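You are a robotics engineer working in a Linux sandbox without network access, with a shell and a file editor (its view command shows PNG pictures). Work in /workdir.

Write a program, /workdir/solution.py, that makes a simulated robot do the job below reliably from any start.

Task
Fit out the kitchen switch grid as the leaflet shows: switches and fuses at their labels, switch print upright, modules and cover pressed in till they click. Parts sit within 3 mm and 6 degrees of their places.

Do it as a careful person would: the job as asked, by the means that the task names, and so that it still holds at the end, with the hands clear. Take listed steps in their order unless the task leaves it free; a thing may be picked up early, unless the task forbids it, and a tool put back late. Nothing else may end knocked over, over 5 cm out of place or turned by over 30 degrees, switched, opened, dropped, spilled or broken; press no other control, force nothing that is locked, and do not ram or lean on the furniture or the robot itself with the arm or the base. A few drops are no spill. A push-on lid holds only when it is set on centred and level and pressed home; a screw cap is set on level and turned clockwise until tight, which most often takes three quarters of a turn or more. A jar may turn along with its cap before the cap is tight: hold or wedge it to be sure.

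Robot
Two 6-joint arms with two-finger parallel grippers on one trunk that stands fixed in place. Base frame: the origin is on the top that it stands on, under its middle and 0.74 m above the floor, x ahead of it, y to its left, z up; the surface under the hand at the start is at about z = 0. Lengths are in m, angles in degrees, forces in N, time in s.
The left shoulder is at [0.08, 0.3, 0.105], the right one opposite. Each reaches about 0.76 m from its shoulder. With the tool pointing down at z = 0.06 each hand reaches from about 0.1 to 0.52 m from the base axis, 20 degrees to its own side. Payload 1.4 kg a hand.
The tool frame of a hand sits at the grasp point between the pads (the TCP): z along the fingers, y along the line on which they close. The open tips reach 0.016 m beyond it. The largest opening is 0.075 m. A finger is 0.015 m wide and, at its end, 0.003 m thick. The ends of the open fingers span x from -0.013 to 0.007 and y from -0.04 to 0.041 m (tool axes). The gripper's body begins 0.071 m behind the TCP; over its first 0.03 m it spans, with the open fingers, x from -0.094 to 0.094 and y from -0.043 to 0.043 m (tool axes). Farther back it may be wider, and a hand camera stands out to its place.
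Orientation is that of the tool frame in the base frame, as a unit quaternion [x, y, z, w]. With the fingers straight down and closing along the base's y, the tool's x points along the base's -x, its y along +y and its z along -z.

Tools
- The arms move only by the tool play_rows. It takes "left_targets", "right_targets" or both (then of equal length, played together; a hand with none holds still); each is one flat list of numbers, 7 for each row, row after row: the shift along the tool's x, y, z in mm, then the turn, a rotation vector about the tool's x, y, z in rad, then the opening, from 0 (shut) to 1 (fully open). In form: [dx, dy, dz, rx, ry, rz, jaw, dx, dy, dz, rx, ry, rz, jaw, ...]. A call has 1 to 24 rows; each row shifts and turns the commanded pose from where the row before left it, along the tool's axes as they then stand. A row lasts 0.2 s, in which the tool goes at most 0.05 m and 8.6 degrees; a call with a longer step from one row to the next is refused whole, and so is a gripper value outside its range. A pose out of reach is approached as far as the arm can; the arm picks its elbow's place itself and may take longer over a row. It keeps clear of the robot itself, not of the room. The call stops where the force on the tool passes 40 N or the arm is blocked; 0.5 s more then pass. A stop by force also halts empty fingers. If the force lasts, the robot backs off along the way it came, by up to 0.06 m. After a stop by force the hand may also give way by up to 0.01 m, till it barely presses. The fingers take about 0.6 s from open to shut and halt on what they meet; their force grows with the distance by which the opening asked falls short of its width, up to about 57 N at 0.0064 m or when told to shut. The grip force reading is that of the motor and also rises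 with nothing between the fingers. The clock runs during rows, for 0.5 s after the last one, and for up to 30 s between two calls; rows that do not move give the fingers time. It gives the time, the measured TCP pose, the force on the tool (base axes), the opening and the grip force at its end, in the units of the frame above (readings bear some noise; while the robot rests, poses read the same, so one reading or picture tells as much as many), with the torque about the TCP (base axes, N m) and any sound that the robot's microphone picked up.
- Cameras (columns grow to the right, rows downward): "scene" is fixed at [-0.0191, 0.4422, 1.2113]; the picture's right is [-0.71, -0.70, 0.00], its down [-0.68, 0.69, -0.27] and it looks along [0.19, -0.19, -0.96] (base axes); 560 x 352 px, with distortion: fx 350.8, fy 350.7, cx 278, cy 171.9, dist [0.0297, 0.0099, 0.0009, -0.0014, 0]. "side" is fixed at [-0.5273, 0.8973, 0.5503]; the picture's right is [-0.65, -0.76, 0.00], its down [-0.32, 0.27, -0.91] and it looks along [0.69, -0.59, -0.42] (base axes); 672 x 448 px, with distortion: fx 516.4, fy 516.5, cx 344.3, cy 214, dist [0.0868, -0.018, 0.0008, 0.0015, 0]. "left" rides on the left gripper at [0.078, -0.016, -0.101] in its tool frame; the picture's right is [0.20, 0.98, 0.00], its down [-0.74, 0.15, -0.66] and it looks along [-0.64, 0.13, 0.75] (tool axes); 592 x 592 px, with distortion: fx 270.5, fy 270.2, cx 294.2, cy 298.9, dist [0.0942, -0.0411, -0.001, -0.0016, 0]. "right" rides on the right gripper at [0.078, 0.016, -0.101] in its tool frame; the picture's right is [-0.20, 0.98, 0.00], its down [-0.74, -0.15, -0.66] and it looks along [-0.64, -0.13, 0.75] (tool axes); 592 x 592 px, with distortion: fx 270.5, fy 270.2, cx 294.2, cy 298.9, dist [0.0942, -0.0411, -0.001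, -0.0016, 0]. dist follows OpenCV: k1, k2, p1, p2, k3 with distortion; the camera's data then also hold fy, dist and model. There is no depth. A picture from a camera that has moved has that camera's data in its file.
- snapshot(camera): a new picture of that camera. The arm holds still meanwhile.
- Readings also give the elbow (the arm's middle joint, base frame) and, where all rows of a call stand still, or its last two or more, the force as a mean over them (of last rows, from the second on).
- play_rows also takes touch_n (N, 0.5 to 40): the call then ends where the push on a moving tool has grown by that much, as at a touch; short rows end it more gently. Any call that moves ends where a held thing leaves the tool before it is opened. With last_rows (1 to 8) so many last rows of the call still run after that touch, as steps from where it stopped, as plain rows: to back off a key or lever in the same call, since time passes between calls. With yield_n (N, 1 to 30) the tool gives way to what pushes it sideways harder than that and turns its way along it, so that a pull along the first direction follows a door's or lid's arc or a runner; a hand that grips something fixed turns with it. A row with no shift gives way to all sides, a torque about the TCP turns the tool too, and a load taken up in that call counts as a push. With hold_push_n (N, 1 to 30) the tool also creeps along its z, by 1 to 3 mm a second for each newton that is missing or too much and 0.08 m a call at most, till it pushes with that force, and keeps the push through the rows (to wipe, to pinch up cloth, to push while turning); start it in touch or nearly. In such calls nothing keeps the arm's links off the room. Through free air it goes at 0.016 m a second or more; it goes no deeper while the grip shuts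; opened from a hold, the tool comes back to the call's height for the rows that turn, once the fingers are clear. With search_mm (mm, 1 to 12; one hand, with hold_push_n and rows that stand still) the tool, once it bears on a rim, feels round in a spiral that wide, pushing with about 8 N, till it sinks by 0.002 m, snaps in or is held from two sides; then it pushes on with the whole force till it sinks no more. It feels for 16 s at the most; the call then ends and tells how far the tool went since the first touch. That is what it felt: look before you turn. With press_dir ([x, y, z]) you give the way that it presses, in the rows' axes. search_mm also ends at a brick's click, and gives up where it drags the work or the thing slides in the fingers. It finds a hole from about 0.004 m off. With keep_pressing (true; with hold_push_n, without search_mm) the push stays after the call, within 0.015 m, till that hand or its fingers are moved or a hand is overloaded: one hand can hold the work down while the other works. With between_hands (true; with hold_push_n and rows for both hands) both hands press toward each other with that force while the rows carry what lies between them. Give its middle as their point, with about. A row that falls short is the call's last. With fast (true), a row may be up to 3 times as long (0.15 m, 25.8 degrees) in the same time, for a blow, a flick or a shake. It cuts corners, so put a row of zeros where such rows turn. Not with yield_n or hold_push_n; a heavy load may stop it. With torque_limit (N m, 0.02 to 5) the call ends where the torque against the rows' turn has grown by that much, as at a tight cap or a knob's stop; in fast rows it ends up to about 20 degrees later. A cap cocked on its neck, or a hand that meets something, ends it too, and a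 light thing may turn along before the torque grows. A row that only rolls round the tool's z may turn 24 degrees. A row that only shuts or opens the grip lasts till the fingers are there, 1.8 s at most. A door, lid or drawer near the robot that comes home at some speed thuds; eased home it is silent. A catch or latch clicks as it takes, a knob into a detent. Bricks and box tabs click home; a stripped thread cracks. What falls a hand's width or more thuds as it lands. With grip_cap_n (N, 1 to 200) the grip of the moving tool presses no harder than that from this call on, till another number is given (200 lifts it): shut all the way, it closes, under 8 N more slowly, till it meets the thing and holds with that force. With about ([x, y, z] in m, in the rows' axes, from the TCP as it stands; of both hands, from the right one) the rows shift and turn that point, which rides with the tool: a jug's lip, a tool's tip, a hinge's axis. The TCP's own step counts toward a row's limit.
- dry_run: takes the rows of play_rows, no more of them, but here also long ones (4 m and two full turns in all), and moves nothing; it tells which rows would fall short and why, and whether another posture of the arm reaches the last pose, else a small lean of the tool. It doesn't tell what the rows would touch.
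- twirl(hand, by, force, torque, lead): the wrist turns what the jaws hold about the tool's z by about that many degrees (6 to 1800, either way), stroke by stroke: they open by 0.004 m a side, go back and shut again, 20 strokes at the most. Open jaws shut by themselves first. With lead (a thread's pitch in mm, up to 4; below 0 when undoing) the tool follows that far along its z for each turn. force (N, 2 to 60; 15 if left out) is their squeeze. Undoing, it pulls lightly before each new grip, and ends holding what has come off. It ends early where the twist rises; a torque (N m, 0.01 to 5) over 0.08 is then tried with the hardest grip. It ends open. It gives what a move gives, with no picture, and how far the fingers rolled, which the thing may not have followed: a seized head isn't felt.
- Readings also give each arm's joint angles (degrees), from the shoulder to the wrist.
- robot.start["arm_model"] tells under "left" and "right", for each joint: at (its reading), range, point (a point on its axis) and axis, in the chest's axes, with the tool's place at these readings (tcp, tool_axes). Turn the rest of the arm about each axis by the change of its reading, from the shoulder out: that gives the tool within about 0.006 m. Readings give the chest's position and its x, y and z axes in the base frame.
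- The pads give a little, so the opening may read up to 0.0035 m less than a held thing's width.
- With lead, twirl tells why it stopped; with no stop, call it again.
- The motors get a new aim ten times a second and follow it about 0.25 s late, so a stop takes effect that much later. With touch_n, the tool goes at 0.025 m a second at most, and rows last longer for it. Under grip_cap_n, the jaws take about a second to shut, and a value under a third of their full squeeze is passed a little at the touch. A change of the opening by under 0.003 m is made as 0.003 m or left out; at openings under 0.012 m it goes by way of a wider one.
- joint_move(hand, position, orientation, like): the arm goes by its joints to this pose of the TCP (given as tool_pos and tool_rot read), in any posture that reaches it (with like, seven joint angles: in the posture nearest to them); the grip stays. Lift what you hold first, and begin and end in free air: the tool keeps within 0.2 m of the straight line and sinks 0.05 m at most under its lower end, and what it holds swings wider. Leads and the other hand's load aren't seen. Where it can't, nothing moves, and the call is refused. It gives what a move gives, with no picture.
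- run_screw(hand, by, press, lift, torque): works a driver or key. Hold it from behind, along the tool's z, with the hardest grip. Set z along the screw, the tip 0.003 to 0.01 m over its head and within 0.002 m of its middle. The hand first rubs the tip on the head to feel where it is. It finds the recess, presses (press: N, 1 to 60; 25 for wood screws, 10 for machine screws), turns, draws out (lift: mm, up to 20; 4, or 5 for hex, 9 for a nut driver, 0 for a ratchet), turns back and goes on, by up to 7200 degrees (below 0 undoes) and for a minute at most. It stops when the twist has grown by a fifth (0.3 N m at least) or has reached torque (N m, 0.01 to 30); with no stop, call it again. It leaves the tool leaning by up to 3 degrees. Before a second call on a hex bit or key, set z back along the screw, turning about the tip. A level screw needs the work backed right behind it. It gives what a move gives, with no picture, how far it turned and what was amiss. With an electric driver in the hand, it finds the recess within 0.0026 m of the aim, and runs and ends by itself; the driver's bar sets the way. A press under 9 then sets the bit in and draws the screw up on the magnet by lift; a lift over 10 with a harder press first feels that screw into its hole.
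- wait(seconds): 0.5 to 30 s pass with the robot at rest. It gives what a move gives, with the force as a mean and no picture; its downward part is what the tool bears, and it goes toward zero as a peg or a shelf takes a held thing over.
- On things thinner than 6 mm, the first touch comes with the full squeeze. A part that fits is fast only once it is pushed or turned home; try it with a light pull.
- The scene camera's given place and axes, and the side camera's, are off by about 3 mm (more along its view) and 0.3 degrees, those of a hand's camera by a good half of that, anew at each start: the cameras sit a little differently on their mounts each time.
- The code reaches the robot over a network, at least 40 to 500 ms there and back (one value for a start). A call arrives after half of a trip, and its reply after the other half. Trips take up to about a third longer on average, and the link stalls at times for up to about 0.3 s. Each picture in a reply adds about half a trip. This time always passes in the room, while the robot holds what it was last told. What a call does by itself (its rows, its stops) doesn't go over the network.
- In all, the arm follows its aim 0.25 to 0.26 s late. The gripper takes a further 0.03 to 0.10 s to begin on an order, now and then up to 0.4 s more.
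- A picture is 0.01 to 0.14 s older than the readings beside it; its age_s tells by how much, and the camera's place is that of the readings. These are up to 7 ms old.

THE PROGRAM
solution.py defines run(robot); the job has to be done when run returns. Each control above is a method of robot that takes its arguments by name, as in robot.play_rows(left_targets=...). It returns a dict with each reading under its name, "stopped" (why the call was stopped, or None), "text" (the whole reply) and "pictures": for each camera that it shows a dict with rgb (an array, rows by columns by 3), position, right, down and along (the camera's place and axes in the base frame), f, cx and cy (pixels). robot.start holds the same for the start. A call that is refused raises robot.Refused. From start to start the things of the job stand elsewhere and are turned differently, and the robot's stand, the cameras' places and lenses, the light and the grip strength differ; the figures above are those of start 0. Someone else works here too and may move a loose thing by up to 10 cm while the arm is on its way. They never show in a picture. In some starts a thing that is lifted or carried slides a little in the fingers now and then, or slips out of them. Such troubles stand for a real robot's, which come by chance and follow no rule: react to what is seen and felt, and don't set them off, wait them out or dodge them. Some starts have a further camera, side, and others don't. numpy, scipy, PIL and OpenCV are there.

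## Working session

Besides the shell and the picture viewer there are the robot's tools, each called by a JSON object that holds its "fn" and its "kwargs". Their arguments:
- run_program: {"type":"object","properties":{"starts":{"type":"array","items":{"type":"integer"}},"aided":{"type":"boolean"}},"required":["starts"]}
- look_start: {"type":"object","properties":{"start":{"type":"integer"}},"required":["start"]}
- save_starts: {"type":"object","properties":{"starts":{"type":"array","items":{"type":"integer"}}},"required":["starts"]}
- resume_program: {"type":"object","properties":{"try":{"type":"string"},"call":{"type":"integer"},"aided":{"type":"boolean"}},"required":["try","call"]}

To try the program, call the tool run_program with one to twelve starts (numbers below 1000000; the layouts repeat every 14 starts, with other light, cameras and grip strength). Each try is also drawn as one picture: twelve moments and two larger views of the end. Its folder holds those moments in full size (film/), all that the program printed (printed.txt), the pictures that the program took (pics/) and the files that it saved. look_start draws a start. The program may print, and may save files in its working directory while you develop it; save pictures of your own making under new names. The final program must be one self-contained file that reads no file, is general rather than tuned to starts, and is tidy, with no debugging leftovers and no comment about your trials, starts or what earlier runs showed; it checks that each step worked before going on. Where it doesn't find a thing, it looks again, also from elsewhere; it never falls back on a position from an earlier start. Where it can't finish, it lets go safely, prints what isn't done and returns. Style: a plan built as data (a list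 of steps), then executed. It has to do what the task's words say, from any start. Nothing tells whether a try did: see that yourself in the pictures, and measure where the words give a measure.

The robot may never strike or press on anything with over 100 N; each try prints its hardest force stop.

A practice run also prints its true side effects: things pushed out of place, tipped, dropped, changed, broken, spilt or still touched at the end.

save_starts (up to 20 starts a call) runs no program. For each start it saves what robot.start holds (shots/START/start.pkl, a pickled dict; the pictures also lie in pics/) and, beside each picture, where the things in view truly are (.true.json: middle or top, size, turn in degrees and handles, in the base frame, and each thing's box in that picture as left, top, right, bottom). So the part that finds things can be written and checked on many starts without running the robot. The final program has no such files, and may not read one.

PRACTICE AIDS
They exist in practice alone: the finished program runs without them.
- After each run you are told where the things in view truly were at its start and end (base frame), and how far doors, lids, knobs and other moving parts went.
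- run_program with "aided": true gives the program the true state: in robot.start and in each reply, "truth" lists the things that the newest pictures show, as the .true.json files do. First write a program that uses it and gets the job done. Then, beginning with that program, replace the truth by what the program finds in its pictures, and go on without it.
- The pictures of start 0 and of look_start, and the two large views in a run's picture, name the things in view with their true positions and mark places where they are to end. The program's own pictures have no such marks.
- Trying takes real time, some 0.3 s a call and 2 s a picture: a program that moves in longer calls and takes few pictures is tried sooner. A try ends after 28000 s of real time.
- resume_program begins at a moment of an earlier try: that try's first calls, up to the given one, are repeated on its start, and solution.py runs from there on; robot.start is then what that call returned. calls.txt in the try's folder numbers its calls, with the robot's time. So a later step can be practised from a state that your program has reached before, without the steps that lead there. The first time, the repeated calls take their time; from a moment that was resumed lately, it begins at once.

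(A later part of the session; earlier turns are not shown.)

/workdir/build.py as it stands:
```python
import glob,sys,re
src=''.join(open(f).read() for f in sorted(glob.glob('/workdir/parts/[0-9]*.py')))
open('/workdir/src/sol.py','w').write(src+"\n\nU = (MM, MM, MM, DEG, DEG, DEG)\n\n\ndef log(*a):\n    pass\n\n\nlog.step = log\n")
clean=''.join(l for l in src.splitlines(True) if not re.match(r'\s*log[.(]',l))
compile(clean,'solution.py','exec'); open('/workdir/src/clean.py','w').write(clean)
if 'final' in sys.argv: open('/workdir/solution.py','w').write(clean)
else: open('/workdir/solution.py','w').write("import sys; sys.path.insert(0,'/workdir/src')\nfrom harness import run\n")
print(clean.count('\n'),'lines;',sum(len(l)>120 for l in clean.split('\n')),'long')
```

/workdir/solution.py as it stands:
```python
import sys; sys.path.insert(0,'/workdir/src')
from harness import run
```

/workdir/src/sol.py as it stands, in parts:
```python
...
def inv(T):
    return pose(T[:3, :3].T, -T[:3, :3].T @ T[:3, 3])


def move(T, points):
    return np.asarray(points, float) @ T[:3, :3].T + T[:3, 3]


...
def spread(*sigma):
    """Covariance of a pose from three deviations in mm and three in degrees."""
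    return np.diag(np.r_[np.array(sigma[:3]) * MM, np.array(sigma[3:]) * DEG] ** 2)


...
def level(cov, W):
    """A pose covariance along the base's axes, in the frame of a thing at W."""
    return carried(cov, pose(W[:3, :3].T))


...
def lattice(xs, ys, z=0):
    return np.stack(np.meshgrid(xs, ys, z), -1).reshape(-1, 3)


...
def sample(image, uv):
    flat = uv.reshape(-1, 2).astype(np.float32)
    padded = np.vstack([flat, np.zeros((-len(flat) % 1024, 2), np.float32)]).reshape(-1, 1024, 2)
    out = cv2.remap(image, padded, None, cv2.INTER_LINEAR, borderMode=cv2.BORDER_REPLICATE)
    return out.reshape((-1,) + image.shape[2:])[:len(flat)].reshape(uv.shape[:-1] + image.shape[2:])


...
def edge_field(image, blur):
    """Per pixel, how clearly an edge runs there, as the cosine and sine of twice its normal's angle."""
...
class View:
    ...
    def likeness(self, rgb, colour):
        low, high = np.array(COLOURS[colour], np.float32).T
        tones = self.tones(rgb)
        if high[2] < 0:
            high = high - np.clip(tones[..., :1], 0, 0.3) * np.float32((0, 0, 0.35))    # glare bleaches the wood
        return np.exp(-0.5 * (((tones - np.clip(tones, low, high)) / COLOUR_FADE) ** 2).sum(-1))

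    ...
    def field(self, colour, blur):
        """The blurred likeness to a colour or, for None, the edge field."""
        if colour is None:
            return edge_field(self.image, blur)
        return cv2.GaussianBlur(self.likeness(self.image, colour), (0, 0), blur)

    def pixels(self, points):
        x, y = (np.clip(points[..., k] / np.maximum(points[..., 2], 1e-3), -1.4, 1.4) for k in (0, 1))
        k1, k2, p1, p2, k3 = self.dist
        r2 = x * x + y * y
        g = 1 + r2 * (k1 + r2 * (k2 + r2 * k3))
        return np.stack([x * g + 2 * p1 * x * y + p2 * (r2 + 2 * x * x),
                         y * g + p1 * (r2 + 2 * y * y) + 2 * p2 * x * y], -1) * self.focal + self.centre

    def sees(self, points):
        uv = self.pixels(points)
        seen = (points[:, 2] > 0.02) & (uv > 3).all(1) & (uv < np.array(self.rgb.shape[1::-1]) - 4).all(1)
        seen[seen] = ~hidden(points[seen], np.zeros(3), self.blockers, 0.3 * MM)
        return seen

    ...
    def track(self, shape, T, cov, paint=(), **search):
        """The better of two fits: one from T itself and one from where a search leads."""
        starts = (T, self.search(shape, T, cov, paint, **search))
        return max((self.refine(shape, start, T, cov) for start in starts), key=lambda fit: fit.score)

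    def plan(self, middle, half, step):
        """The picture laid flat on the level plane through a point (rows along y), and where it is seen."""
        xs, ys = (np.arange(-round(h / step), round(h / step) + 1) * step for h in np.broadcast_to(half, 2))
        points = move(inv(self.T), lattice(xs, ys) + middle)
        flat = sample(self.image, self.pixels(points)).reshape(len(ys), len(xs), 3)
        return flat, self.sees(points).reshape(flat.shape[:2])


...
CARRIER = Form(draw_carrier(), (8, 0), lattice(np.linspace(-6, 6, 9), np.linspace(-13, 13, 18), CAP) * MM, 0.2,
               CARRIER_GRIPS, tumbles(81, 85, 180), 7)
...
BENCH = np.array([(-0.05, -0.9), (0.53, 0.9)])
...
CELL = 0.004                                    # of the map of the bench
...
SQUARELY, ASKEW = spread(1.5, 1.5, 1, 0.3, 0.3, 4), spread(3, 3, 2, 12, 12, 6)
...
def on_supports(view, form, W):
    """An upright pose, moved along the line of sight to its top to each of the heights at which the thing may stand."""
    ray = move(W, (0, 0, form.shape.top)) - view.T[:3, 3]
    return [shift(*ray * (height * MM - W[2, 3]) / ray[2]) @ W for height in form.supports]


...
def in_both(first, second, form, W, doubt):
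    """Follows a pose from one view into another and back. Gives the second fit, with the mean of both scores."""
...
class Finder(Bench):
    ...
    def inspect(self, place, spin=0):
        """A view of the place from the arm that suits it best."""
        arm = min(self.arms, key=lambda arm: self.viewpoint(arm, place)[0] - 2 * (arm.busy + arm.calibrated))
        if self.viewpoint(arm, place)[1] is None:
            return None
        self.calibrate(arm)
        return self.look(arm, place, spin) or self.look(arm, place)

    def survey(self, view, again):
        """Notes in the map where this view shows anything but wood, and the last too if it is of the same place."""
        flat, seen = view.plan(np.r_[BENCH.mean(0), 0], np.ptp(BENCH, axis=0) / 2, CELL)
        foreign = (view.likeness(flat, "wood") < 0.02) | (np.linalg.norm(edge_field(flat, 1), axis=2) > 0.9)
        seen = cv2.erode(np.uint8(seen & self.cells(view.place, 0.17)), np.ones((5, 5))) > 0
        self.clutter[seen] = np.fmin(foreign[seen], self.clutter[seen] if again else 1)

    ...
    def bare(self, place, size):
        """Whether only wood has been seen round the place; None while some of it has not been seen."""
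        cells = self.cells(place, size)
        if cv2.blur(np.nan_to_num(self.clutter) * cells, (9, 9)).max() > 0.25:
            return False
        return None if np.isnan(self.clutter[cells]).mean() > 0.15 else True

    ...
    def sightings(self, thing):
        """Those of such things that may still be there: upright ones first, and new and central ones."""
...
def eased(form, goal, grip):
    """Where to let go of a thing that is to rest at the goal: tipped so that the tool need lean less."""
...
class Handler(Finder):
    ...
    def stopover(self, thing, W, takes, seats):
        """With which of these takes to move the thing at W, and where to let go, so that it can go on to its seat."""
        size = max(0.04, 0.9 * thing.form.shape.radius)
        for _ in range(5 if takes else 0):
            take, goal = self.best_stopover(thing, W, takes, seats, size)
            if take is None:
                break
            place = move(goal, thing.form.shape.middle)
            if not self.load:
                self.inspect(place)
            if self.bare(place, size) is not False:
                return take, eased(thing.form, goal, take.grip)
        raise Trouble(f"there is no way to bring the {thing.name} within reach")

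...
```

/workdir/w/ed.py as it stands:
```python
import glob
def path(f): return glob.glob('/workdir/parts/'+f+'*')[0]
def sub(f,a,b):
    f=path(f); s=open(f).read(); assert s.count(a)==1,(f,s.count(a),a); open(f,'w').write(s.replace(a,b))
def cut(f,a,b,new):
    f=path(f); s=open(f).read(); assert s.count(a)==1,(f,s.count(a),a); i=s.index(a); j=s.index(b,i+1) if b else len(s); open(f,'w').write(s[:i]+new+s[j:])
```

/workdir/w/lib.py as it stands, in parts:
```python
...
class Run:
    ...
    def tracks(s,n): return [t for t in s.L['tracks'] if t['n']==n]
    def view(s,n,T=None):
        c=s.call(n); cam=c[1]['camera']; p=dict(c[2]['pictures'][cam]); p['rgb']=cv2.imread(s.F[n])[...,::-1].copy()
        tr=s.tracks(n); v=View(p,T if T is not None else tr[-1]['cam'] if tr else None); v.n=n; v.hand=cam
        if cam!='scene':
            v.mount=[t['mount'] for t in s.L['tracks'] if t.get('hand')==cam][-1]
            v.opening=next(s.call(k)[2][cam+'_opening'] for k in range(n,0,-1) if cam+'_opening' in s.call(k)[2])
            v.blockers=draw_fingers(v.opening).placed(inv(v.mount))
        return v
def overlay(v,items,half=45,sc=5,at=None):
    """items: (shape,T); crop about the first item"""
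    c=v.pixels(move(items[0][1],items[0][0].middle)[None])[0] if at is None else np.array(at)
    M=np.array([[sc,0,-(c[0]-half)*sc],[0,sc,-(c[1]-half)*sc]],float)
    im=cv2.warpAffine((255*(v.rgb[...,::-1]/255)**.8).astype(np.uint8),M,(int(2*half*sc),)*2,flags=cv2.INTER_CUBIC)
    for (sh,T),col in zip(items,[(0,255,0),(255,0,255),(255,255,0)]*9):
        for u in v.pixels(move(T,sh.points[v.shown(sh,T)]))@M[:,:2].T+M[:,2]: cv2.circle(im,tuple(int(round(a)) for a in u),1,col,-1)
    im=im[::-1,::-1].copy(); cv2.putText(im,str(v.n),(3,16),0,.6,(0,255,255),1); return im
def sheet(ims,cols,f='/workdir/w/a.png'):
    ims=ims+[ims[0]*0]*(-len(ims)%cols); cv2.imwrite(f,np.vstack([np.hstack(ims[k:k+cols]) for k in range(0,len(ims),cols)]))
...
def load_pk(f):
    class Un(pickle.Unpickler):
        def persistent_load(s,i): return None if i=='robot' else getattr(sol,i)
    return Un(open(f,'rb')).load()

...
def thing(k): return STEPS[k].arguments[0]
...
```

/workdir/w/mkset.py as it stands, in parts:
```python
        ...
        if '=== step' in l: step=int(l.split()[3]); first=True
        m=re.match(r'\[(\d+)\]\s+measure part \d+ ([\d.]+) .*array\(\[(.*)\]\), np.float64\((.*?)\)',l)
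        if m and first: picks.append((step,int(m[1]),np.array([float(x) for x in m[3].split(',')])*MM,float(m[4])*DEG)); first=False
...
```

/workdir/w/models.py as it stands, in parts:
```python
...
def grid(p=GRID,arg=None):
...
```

```bash
cd /workdir && f(){ awk -F'[][]' -v a=$2 -v b=$3 '$2>=a && $2<=b' runs/$1/log.txt | grep -v errors | grep -v '^ ' | sed 's/np.float64//g' | cut -c1-${4:-170}; }; declare -f f > w/f.sh; f 036_start127 634 660; echo; f 036_start123 806 960 | grep -v -E "press|drift|miss|measure grid"
```

```text
[634] === step 13 t 1312.9 real 2414 MB 292 fit the oven's 13 A fuse carrier
[634]   sighted 568 13 A fuse carrier [205.7  -69.23  21.63] 0 0.466 True
[638]   sighted 638 13 A fuse carrier [206.83 -68.48  23.23] 0 0.4903 True
[638]   sighted 638 13 A fuse carrier [ 195.64 -141.51   22.08] 0 0.4653 True
[638]   sighted 638 13 A fuse carrier [ 155.8  -170.48   15.63] 0 0.4871 True
[640]   second 640 0.4736 16.1779 [-1.04 -1.08  7.54  0.   -0.    1.07] [0. 0. 1.]
[640] 13 A fuse carrier [ 0.21 -0.07  0.02] -150.248 ('left', (0.45101287462936956), 0) [0. 0. 1.]
[644]   measure part 644 0.4 [-2.01  0.98 -0.42 -0.01  0.05 -0.36] ('at', array([209.08, -66.92,  15.89]), (-150.6))
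[644] pick 0.0021 0.7589
[648] opening 0.0 [-0.1 -0.7  0.3] [ 0.21 -0.    0.79  0.    0.01 -0.  ]
[648] TROUBLE the jaws did not close on the 13 A fuse carrier
[650] === step 14 t 1354.8 real 2475 MB 411 fit the hob's 3 A fuse carrier
[650]   sighted 640 3 A fuse carrier [ 127.55 -114.96   16.45] 0 0.6124 True
[650]   sighted 640 3 A fuse carrier [ 235.54 -119.85   22.34] 0 0.4517 True
[653]   sighted 653 3 A fuse carrier [ 235.2  -119.86   22.85] 0 0.4956 True
[655]   second 655 0.4973 7.3637 [ 0.62 -0.23 -0.89  0.    0.    1.08] [-0. -0.  1.]
[655] 3 A fuse carrier [ 0.23 -0.12  0.01] -150.3484 ('left', (2.4066783494976223), -10) [-0. -0.  1.]
[658]   measure part 658 0.58 [-0.29 -0.31 -1.41 -0.1   0.17 -0.44] ('at', array([ 234.63, -119.72,    7.2 ]), (-150.8))
[658] pick 0.0081 1.0157
[660]   measure part 660 0.56 [-0.12 -0.31 -0.67 -0.05  0.13 -0.42] ('at', array([ 234.58, -119.48,    6.79]), (-151.2))
[660] pick 0.0009 0.6169

[806] lies 0.62 [-0.25 -0.12  1.32  0.12 -0.79  0.11]
[806] === step 16 t 1503.2 real 2767 MB 425 fit the microwave's 13 A fuse carrier
[806]   sighted 724 13 A fuse carrier [ 171.18 -162.82   22.85] 0 0.3833 True
[806]   sighted 724 13 A fuse carrier [  37.92 -116.13   23.28] 0 0.2205 True
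[810]   sighted 810 13 A fuse carrier [ 175.71 -167.84   15.15] 0 0.4553 True
[812]   sighted 812 13 A fuse carrier [ 173.59 -161.1    22.24] 0 0.5133 True
[814]   second 814 0.489 6.7256 [-0.08  1.14 -0.92  0.    0.    0.06] [-0. -0.  1.]
[814] 13 A fuse carrier [ 0.17 -0.16  0.01] -175.5546 None [-0. -0.  1.]
[814] relay 0.5 ('right', 0, 0.016, array([0.22, 0.  , 0.  ]), array([0., 0., 1.]))
[816] relay 0.7854 ('right', -10, 0.016, array([0.16, 0.04, 0.  ]), array([0., 0., 1.]))
[818] relay 0.5 ('right', 0, 0.016, array([0.16, 0.  , 0.  ]), array([0., 0., 1.]))
[820] relay 0.6757 ('right', 0, 0.031, array([0.26, 0.  , 0.  ]), array([0., 0., 1.]))
[822] relay 0.7854 ('right', -10, 0.016, array([0.16, 0.04, 0.  ]), array([0., 0., 1.]))
[824] TROUBLE there is no way to bring the 13 A fuse carrier within reach
[826] === step 17 t 1565.4 real 2885 MB 431 fit the fridge's 5 A fuse carrier
[826]   sighted 824 5 A fuse carrier [ 168.66 -107.13   22.53] 0 0.5288 True
[829]   sighted 829 5 A fuse carrier [ 168.17 -104.49   23.1 ] 0 0.5083 True
[831]   second 831 0.5348 9.0743 [-0.83  0.31  0.58  0.    0.   -0.83] [-0. -0.  1.]
[831] 5 A fuse carrier [ 0.17 -0.1   0.01] -175.536 ('left', (0.6883569475130171), 0) [-0. -0.  1.]
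[834]   measure part 834 0.63 [ 0.09  0.67 -0.47  0.03  0.11 -0.3 ] ('at', array([ 168.97, -105.34,    7.62]), (-175.8))
[834] pick 0.005 0.4675
[838] opening 0.03 [-0.7  0.2  0.7] [-0.38 -0.   -0.02 -0.    0.14 -0.  ]
[839] gauge 0.54 [ 0.4  -0.37  0.82 -0.02 -0.34  0.32] 0.03
[851]     [-0.21  0.24  9.8  -0.04  0.11  0.06] [-0.1 -0.9  1.6] 12
[852]     [-0.68  0.69  0.42 -0.11  0.02  0.05] [0.4 1.  1.2] 12
[854]     [-0.21  0.96 -0.22  0.03 -0.14  0.07] [-0.9  0.1  2.3] 0
[857] lies 0.71 [ 0.04 -0.48  1.35  0.99  0.29  0.28]
[857] === step 18 t 1610.1 real 2971 MB 431 fit the washer's 13 A fuse carrier
[861]   sighted 861 13 A fuse carrier [ 173.73 -162.43   21.72] 0 0.4829 True
[863]   second 863 0.474 8.018 [ 0.9  -0.3   0.9   0.    0.   -0.42] [-0.  0.  1.]
[863] 13 A fuse carrier [ 0.17 -0.16  0.01] -175.832 None [-0.  0.  1.]
[863] relay 0.5 ('right', 0, 0.016, array([0.22, 0.  , 0.  ]), array([0., 0., 1.]))
[865] relay 0.7854 ('right', -10, 0.016, array([0.16, 0.04, 0.  ]), array([0., 0., 1.]))
[867] relay 0.5 ('right', 0, 0.016, array([0.16, 0.  , 0.  ]), array([0., 0., 1.]))
[869] relay 0.5 ('right', 0, 0.016, array([0.24, 0.  , 0.  ]), array([0., 0., 1.]))
[871] relay 0.7854 ('right', -10, 0.016, array([0.16, 0.04, 0.  ]), array([0., 0., 1.]))
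[873] TROUBLE there is no way to bring the 13 A fuse carrier within reach
[875] === step 16 t 1669.7 real 3091 MB 431 fit the microwave's 13 A fuse carrier
[875]   sighted 871 13 A fuse carrier [ 173.32 -162.51   22.27] 0 0.5237 True
[875]   sighted 869 13 A fuse carrier [ 172.55 -163.85   22.33] 0 0.4889 True
[875]   sighted 863 13 A fuse carrier [ 172.88 -162.21   22.82] 0 0.4995 True
[875]   sighted 831 13 A fuse carrier [ 174.68 -162.58   21.83] 0 0.4568 True
[875]   sighted 829 13 A fuse carrier [ 175.66 -168.84   14.53] 0 0.4498 True
[875]   sighted 822 13 A fuse carrier [ 173.07 -161.66   21.94] 0 0.473 True
[875]   sighted 820 13 A fuse carrier [ 171.97 -163.15   22.35] 0 0.5001 True
[875]   sighted 814 13 A fuse carrier [ 173.37 -162.05   22.51] 0 0.514 True
[875]   sighted 721 13 A fuse carrier [ 169.77 -162.54   23.12] 0 0.4401 True
[875]   sighted 716 13 A fuse carrier [ 173.49 -162.81   21.93] 0 0.4814 True
[875]   sighted 667 13 A fuse carrier [237.67  20.42  15.13] 0 0.5767 True
[875]   sighted 644 13 A fuse carrier [ 171.72 -171.5    14.83] 0 0.5216 True
[875]   sighted 644 13 A fuse carrier [ 126.39 -166.62   21.82] 0 0.4911 True
[875]   sighted 642 13 A fuse carrier [ 127.69 -168.78   22.33] 0 0.5131 True
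[875]   sighted 636 13 A fuse carrier [ 126.71 -166.48   21.65] 0 0.5353 True
[875]   sighted 619 13 A fuse carrier [ 172.76 -162.34   22.07] 0 0.5041 True
[875]   sighted 619 13 A fuse carrier [ 127.55 -166.09   21.38] 0 0.4934 True
[875]   sighted 599 13 A fuse carrier [ 173.86 -162.51   22.02] 0 0.4914 True
[875]   sighted 599 13 A fuse carrier [ 127.8  -165.88   22.35] 0 0.5218 True
[875]   sighted 559 13 A fuse carrier [ 127.87 -166.59   15.25] 0 0.4329 True
[875]   sighted 559 13 A fuse carrier [ 173.45 -162.59   23.43] 0 0.545 True
[875]   sighted 557 13 A fuse carrier [ 173.53 -162.21   22.43] 0 0.5276 True
[875]   sighted 557 13 A fuse carrier [ 127.28 -166.3    21.81] 0 0.5777 True
[875]   sighted 542 13 A fuse carrier [ 215.02 -101.51   23.86] 0 0.517 True
[875]   sighted 542 13 A fuse carrier [ 173.91 -162.68   22.91] 0 0.544 True
[875]   sighted 437 13 A fuse carrier [ 215.   -101.64   22.59] 0 0.5043 True
[875]   sighted 437 13 A fuse carrier [ 175.01 -170.55   14.27] 0 0.4754 True
[875]   sighted 404 13 A fuse carrier [ 215.59 -101.51   23.75] 0 0.5165 True
[875]   sighted 402 13 A fuse carrier [ 127.71 -167.17   22.44] 0 0.467 True
[875]   sighted 402 13 A fuse carrier [ 215.53 -102.3    22.56] 0 0.4162 True
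[875]   sighted 247 13 A fuse carrier [ 219.36 -104.39   21.8 ] 0 0.3997 True
[875]   sighted 245 13 A fuse carrier [ 215.41 -104.01   22.56] 0 0.3788 True
[875]   sighted 98 13 A fuse carrier [ 123.75 -165.8    23.84] 0 0.4926 True
[875]   sighted 98 13 A fuse carrier [ 169.49 -161.51   23.07] 0 0.433 True
[875]   sighted 98 13 A fuse carrier [210.92 -98.7   22.16] 0 0.4145 True
[875]   sighted 873 13 A fuse carrier [237.84 -52.92   8.1 ] 81 0.6435 True
[878]   sighted 878 13 A fuse carrier [ 173.6  -162.84   22.07] 0 0.4826 True
[878]   sighted 878 13 A fuse carrier [239.04 -53.25   4.05] 81 0.6534 True
[878]   sighted 878 13 A fuse carrier [ 173.55 -161.43   23.35] 0 0.4743 True
[880]   second 880 0.6309 -1.2939 [-1.91 -1.1  -0.97  0.1   0.   -0.02] [-0.33 -0.93  0.16]
[880] 13 A fuse carrier [ 0.24 -0.04  0.  ] -109.4129 None [-0.33 -0.93  0.16]
[880] relay 17.6092 ('right', -50, 0.031, array([0.26, 0.1 , 0.  ]), array([0., 0., 1.]))
[888]   measure part 888 0.49 [ 0.61 -3.04  0.31 -0.2  -0.1   0.05] ('at', array([240.84, -37.3 ,   4.66]), (-109.0))
[888] pick 0.0033 0.3246
[892] opening 0.03 [-0.3  1.2  2.5] [ 0.29 -0.   -0.32  0.   -0.14  0.  ]
[893] gauge 0.34 [ 0.56  0.17  0.29 -0.08  0.24 -0.05] 0.03
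[895] PRACTICE DROP 16 5 [238.5  -67.42 107.78] in grid frame [374.13 -26.29  62.59]
[895] TROUBLE dropped for practice
[897] === step 18 t 1765.9 real 3301 MB 441 fit the washer's 13 A fuse carrier
[900]   sighted 900 13 A fuse carrier [ 170.13 -164.59   23.29] 0 0.5605 True
[903]   second 903 0.5301 9.4988 [-0.63 -0.04  0.81  0.    0.    0.05] [-0.  0.  1.]
[903] 13 A fuse carrier [ 0.17 -0.16  0.01] -175.5886 None [-0.  0.  1.]
[903] relay 0.5 ('right', 0, 0.016, array([0.22, 0.  , 0.  ]), array([0., 0., 1.]))
[908]   measure part 908 0.49 [ 0.2  -0.81  0.7   0.05 -0.   -0.04] ('at', array([ 170.52, -163.78,    8.44]), (-175.6))
[908] pick 0.0025 0.8509
[912] opening 0.0152 [ 1.  -0.3  3. ] [-0.42  0.    0.25  0.   -0.23  0.  ]
[913] gauge 0.46 [-0.64 -0.1  -0.81 -0.02  0.01 -0.02] 0.0152
[915] PRACTICE DROP 18 7 [ 172.06 -152.47  129.24] in grid frame [458.01 -94.18  84.22]
[915] TROUBLE dropped for practice
[917] === step 16 t 1809.1 real 3374 MB 453 fit the microwave's 13 A fuse carrier
[917]   sighted 903 13 A fuse carrier [ 170.77 -164.39   23.33] 0 0.4993 True
[917]   sighted 905 13 A fuse carrier [227.04 -52.98   5.35] 81 0.5553 True
[917]   sighted 905 13 A fuse carrier [219.94 -87.93  30.36] 0 0.4154 False
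[920]   sighted 920 13 A fuse carrier [225.35 -52.46   8.24] 81 0.6431 True
[920]   sighted 920 13 A fuse carrier [ 220.69 -112.51   29.26] 0 0.3602 False
[920]   sighted 920 13 A fuse carrier [ 166.58 -104.78   32.38] 85 0.5167 True
[923]   second 923 0.6093 0.6661 [ 0.37  0.19 -0.85 -0.52  0.    0.08] [-0.38 -0.91  0.16]
[923] 13 A fuse carrier [ 0.23 -0.04  0.  ] -112.8211 None [-0.38 -0.91  0.16]
[923] relay 17.4657 ('right', -50, 0.031, array([0.16, 0.  , 0.  ]), array([0., 0., 1.]))
[928]   measure part 928 0.5 [-0.52 -1.09 -2.35  0.43  0.01 -0.04] ('at', array([231.36, -36.32,   4.86]), (-113.1))
[928] pick 0.0034 0.9106
[932] opening 0.03 [0.3 0.3 2.5] [ 1.02  0.    0.8  -0.    0.14  0.  ]
[933] gauge 0.42 [-1.11 -0.08 -0.33 -0.    0.12  0.06] 0.03
[937] TROUBLE the 13 A fuse carrier has slid in the fingers
[940] gauge 0.59 [ 2.07 -0.07 -2.96 -0.22  0.79  0.27] 0.03
[940] === step 16 t 1881.3 real 3509 MB 453 fit the microwave's 13 A fuse carrier
[946] set down [ 0.63 -1.1   9.    0.01 -1.12 -0.5 ] [ 1.8 -0.4 14.6]
[953]   sighted 953 13 A fuse carrier [162.32   1.52  15.68] 0 0.5533 True
[955]   second 955 0.5485 0.8365 [ 0.38  0.66 -0.24  0.    0.    0.07] [-0.  0.  1.]
[955] 13 A fuse carrier [0.16 0.   0.  ] 133.945 ('left', (0.5000449409884986), 0) [-0.  0.  1.]
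```

```bash
cd /workdir/w && cat > t13.py <<'EOF'
from lib import *
r=Run(36,123)
job=load_pk(glob.glob(r.dir+'/ck17_826.pkl')[0])[0]
ims=[]
for v in job.views:
    if v.n in (816,818,820,822,824):
        c=np.array([0.21,0.02,0]); flat,seen=v.plan(c,0.13,0.001)
        flat4,seen4=v.plan(c,0.13,CELL)
        f1=(v.likeness(flat4,'wood')<0.02)&seen4; f2=(np.linalg.norm(edge_field(flat4,1),axis=2)>0.9)&seen4
        im=np.uint8(np.clip(flat[...,::-1]*1.2,0,255)); m=np.uint8(np.dstack([~seen4*90,f1*255,f2*255]))
        m=cv2.resize(m,im.shape[1::-1],interpolation=cv2.INTER_NEAREST)
        p=((v.place-c)[:2]/0.001+130).astype(int)
        for x in (im,m): cv2.rectangle(x,tuple(p-40),tuple(p+40),(255,255,0))
        cv2.putText(im,f'{v.n} {v.arm.hand}',(3,16),0,.6,(0,255,255),1); ims.append(np.vstack([im,m]))
sheet(ims,5)
EOF
python t13.py
```

```text
(no output)
```

View /workdir/w/a.png

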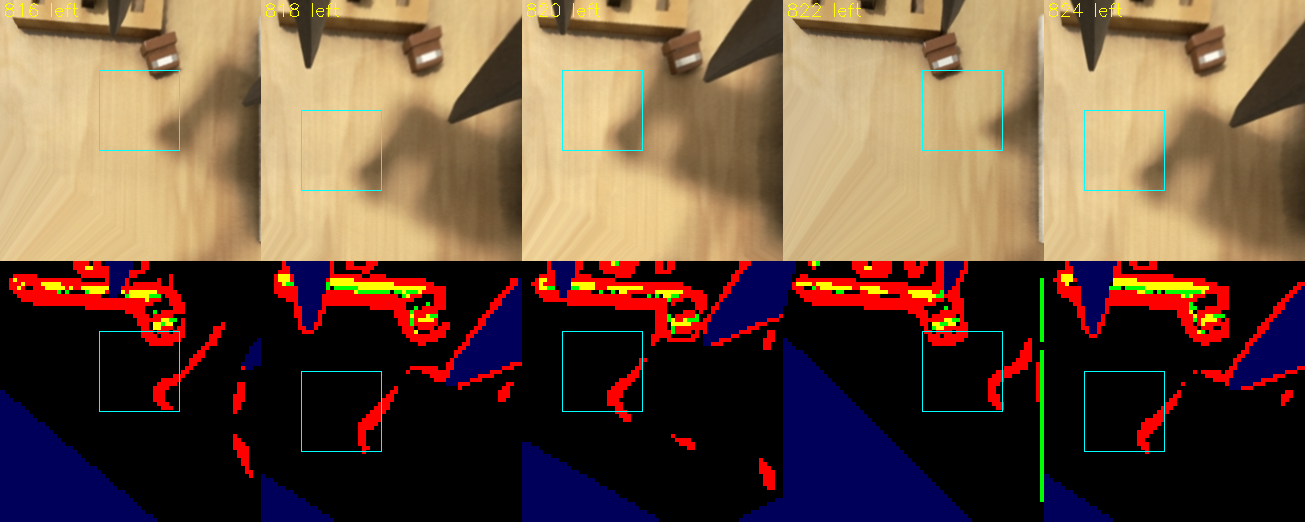

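```bash
cd /workdir/w && cat > t14.py <<'EOF'
from lib import *
ims=[]
def show(v):
    c=np.r_[v.place[:2],0]; flat,seen=v.plan(c,0.16,0.001333)
    flat4,seen4=v.plan(c,0.16,CELL)
    f1=(v.likeness(flat4,'wood')<0.02)&seen4; f2=(np.linalg.norm(edge_field(flat4,1),axis=2)>0.9)&seen4
    xs=np.arange(-40,41)*CELL; uv=v.pixels(move(inv(v.T),lattice(xs,xs)+c))
    sharp=cv2.dilate(np.linalg.norm(v.field(None,1),axis=2),np.ones((5,5)))
    e=sample(sharp,uv).reshape(81,81)
    im=np.uint8(np.clip(flat[...,::-1]*1.2,0,255)); out=[im]
    for m in (np.dstack([~seen4*90,f1*255,f2*255]),np.dstack([~seen4*90+(e>0.6)*seen4*160,(e>0.85)*seen4*255,(e>0.75)*seen4*255])):
        out.append(cv2.resize(np.uint8(m),im.shape[1::-1],interpolation=cv2.INTER_NEAREST))
    cv2.putText(im,f'{v.n} {v.arm.hand}',(3,16),0,.6,(0,255,255),1); ims.append(np.vstack(out))
job=load_pk(glob.glob('/workdir/runs/036_start123/ck17_826.pkl')[0])[0]
show([v for v in job.views if v.n==818][0])
for d in ('036_start122','036_start124','036_start126','036_start127','035_start116','035_start121'):
    job=load_pk(sorted(glob.glob(f'/workdir/runs/{d}/ck20_*.pkl'))[0])[0]
    vs=[v for v in job.views if v.place[2]<0.04 and 0.15<v.place[0] and abs(v.place[1]-job.grid[1,3])>0.2]
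    show(vs[-1 if len(ims)%2 else -3])
sheet(ims,7)
EOF
python t14.py
```

```text
(no output)
```

View /workdir/w/a.png

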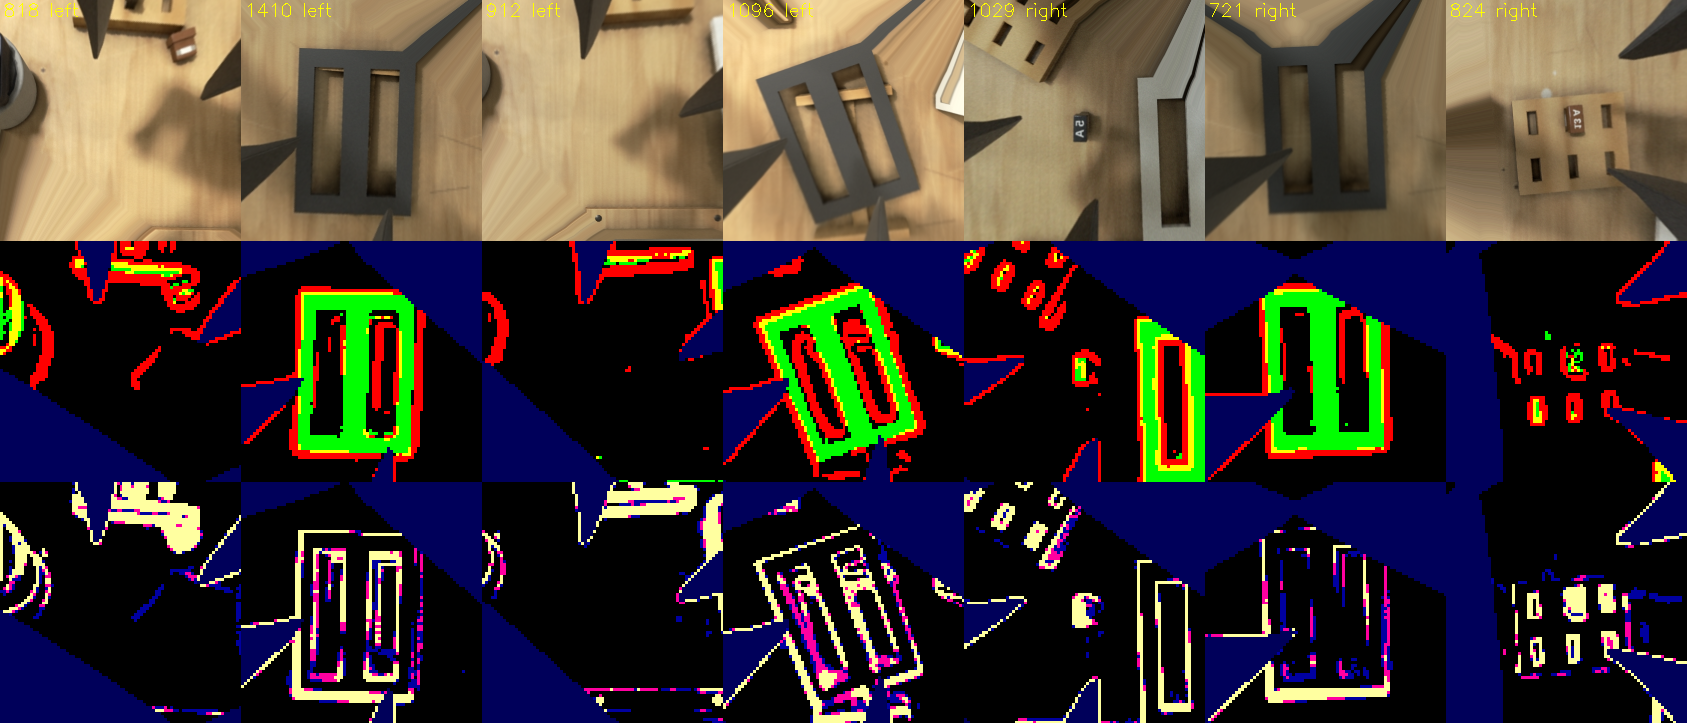

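```bash
cd /workdir/w && cat > e4.py <<'EOF'
from ed import *
cut('30','''    def plan(self, middle, half, step):''',None,'''    def plan(self, middle, half, step, layer=None):
        """The picture, or a layer of it, laid flat on the level plane through a point (rows along y), and where
        it is seen."""
        xs, ys = (np.arange(-round(h / step), round(h / step) + 1) * step for h in np.broadcast_to(half, 2))
        points = move(inv(self.T), lattice(xs, ys) + middle)
        flat = sample(self.image if layer is None else layer, self.pixels(points).reshape(len(ys), len(xs), 2))
        return flat, self.sees(points).reshape(flat.shape[:2])


''')
sub('65','''        flat, seen = view.plan(np.r_[BENCH.mean(0), 0], np.ptp(BENCH, axis=0) / 2, CELL)
        foreign = (view.likeness(flat, "wood") < 0.02) | (np.linalg.norm(edge_field(flat, 1), axis=2) > 0.9)
''','''        sharp = cv2.dilate(np.linalg.norm(view.field(None, 1), axis=2), np.ones((5, 5))) > 0.75    # unlike a shadow
        layer = np.float32(sharp | (view.likeness(view.image, "wood") < 0.02))
        foreign, seen = view.plan(np.r_[BENCH.mean(0), 0], np.ptp(BENCH, axis=0) / 2, CELL, layer)
''')
sub('70','''            if not self.load:
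                self.inspect(place)
            if self.bare(place, size) is not False:
                return take, eased(thing.form, goal, take.grip)
''','''            for spin in (0, 80):
                if not self.load:
                    self.inspect(place, spin)
                if self.bare(place, size) is not False:
                    return take, eased(thing.form, goal, take.grip)
''')
EOF
python e4.py; cd ..; python build.py; cd w; cat > t15.py <<'EOF'
from lib import *
r=Run(36,127)
job=load_pk(glob.glob(r.dir+'/ck14_650.pkl')[0])[0]
V={v.n:v for v in job.views}; a,b=V[638],V[640]; th=thing(13)
S=[s for s in a.sightings[th.name,'standing']][0]
print(S.place*1000,S.W[:3,3]*1000)
ims=[]
for W in on_supports(a,CARRIER,S.W):
    fit=in_both(a,b,CARRIER,W,SQUARELY); print('start',W[:3,3]*1000,'->',(b.T@fit.T)[:3,3]*1000,fit.score,fit.evidence)
    ims+= [overlay(a,[(CARRIER.shape,inv(a.T)@b.T@fit.T)],35),overlay(b,[(CARRIER.shape,fit.T)],35)]
    f2=b.track(CARRIER.shape,inv(b.T)@W,level(spread(2.5,2.5,1,.3,.3,3),W)); print('   tight',(b.T@f2.T)[:3,3]*1000,f2.score,f2.evidence)
    ims+= [overlay(b,[(CARRIER.shape,f2.T)],35)]
sheet(ims,3)
for t in r.tracks(640)+r.tracks(644): print(t['n'],(t['cam']@t['T0'])[:3,3]*1000,(t['cam']@t['T'])[:3,3]*1000,t['score'])
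EOF
python t15.py
```

```text
2057 lines; 0 long
[206.83 -68.48  23.23] [206.83 -68.48   8.63]
start [207.02 -68.79   8.  ] -> [206.76 -68.85  10.48] 0.4442231141368739 17.984791483572987
   tight [207.75 -68.96   8.33] 0.39499442670688517 16.80528990384026
start [209.51 -72.67   0.  ] -> [207.21 -67.04  16.18] 0.4736192524506247 24.74460410365442
   tight [211.26 -67.3    0.3 ] 0.30601035872356164 10.257235264560778
640 [207.02 -68.79   8.  ] [206.76 -68.85  10.48] 0.40954362889977336
640 [209.51 -72.67   0.  ] [207.21 -67.04  16.18] 0.5001752775723246
640 [202.02 -72.46  16.39] [200.75 -71.11  20.57] 0.39493435169932317
640 [200.87 -61.38  15.22] [199.79 -57.23  26.49] 0.2986947307515929
640 [212.68 -86.05  22.28] [212.08 -82.07  28.04] 0.29481443855990913
640 [205.45 -79.46  27.39] [207.48 -81.64  24.4 ] 0.2791813344112296
640 [207.22 -67.03  16.18] [206.85 -67.52  17.47] 0.5129972898525752
640 [207.02 -68.79   8.  ] [206.08 -68.23  11.78] 0.4293184532454597
640 [209.51 -72.67   0.  ] [209.65 -69.81   6.45] 0.5033875627174154
640 [202.02 -72.46  16.39] [199.81 -71.24  22.62] 0.42206786880468417
644 [207.22 -67.03  16.18] [209.46 -66.88  15.76] 0.39662368191341196
```

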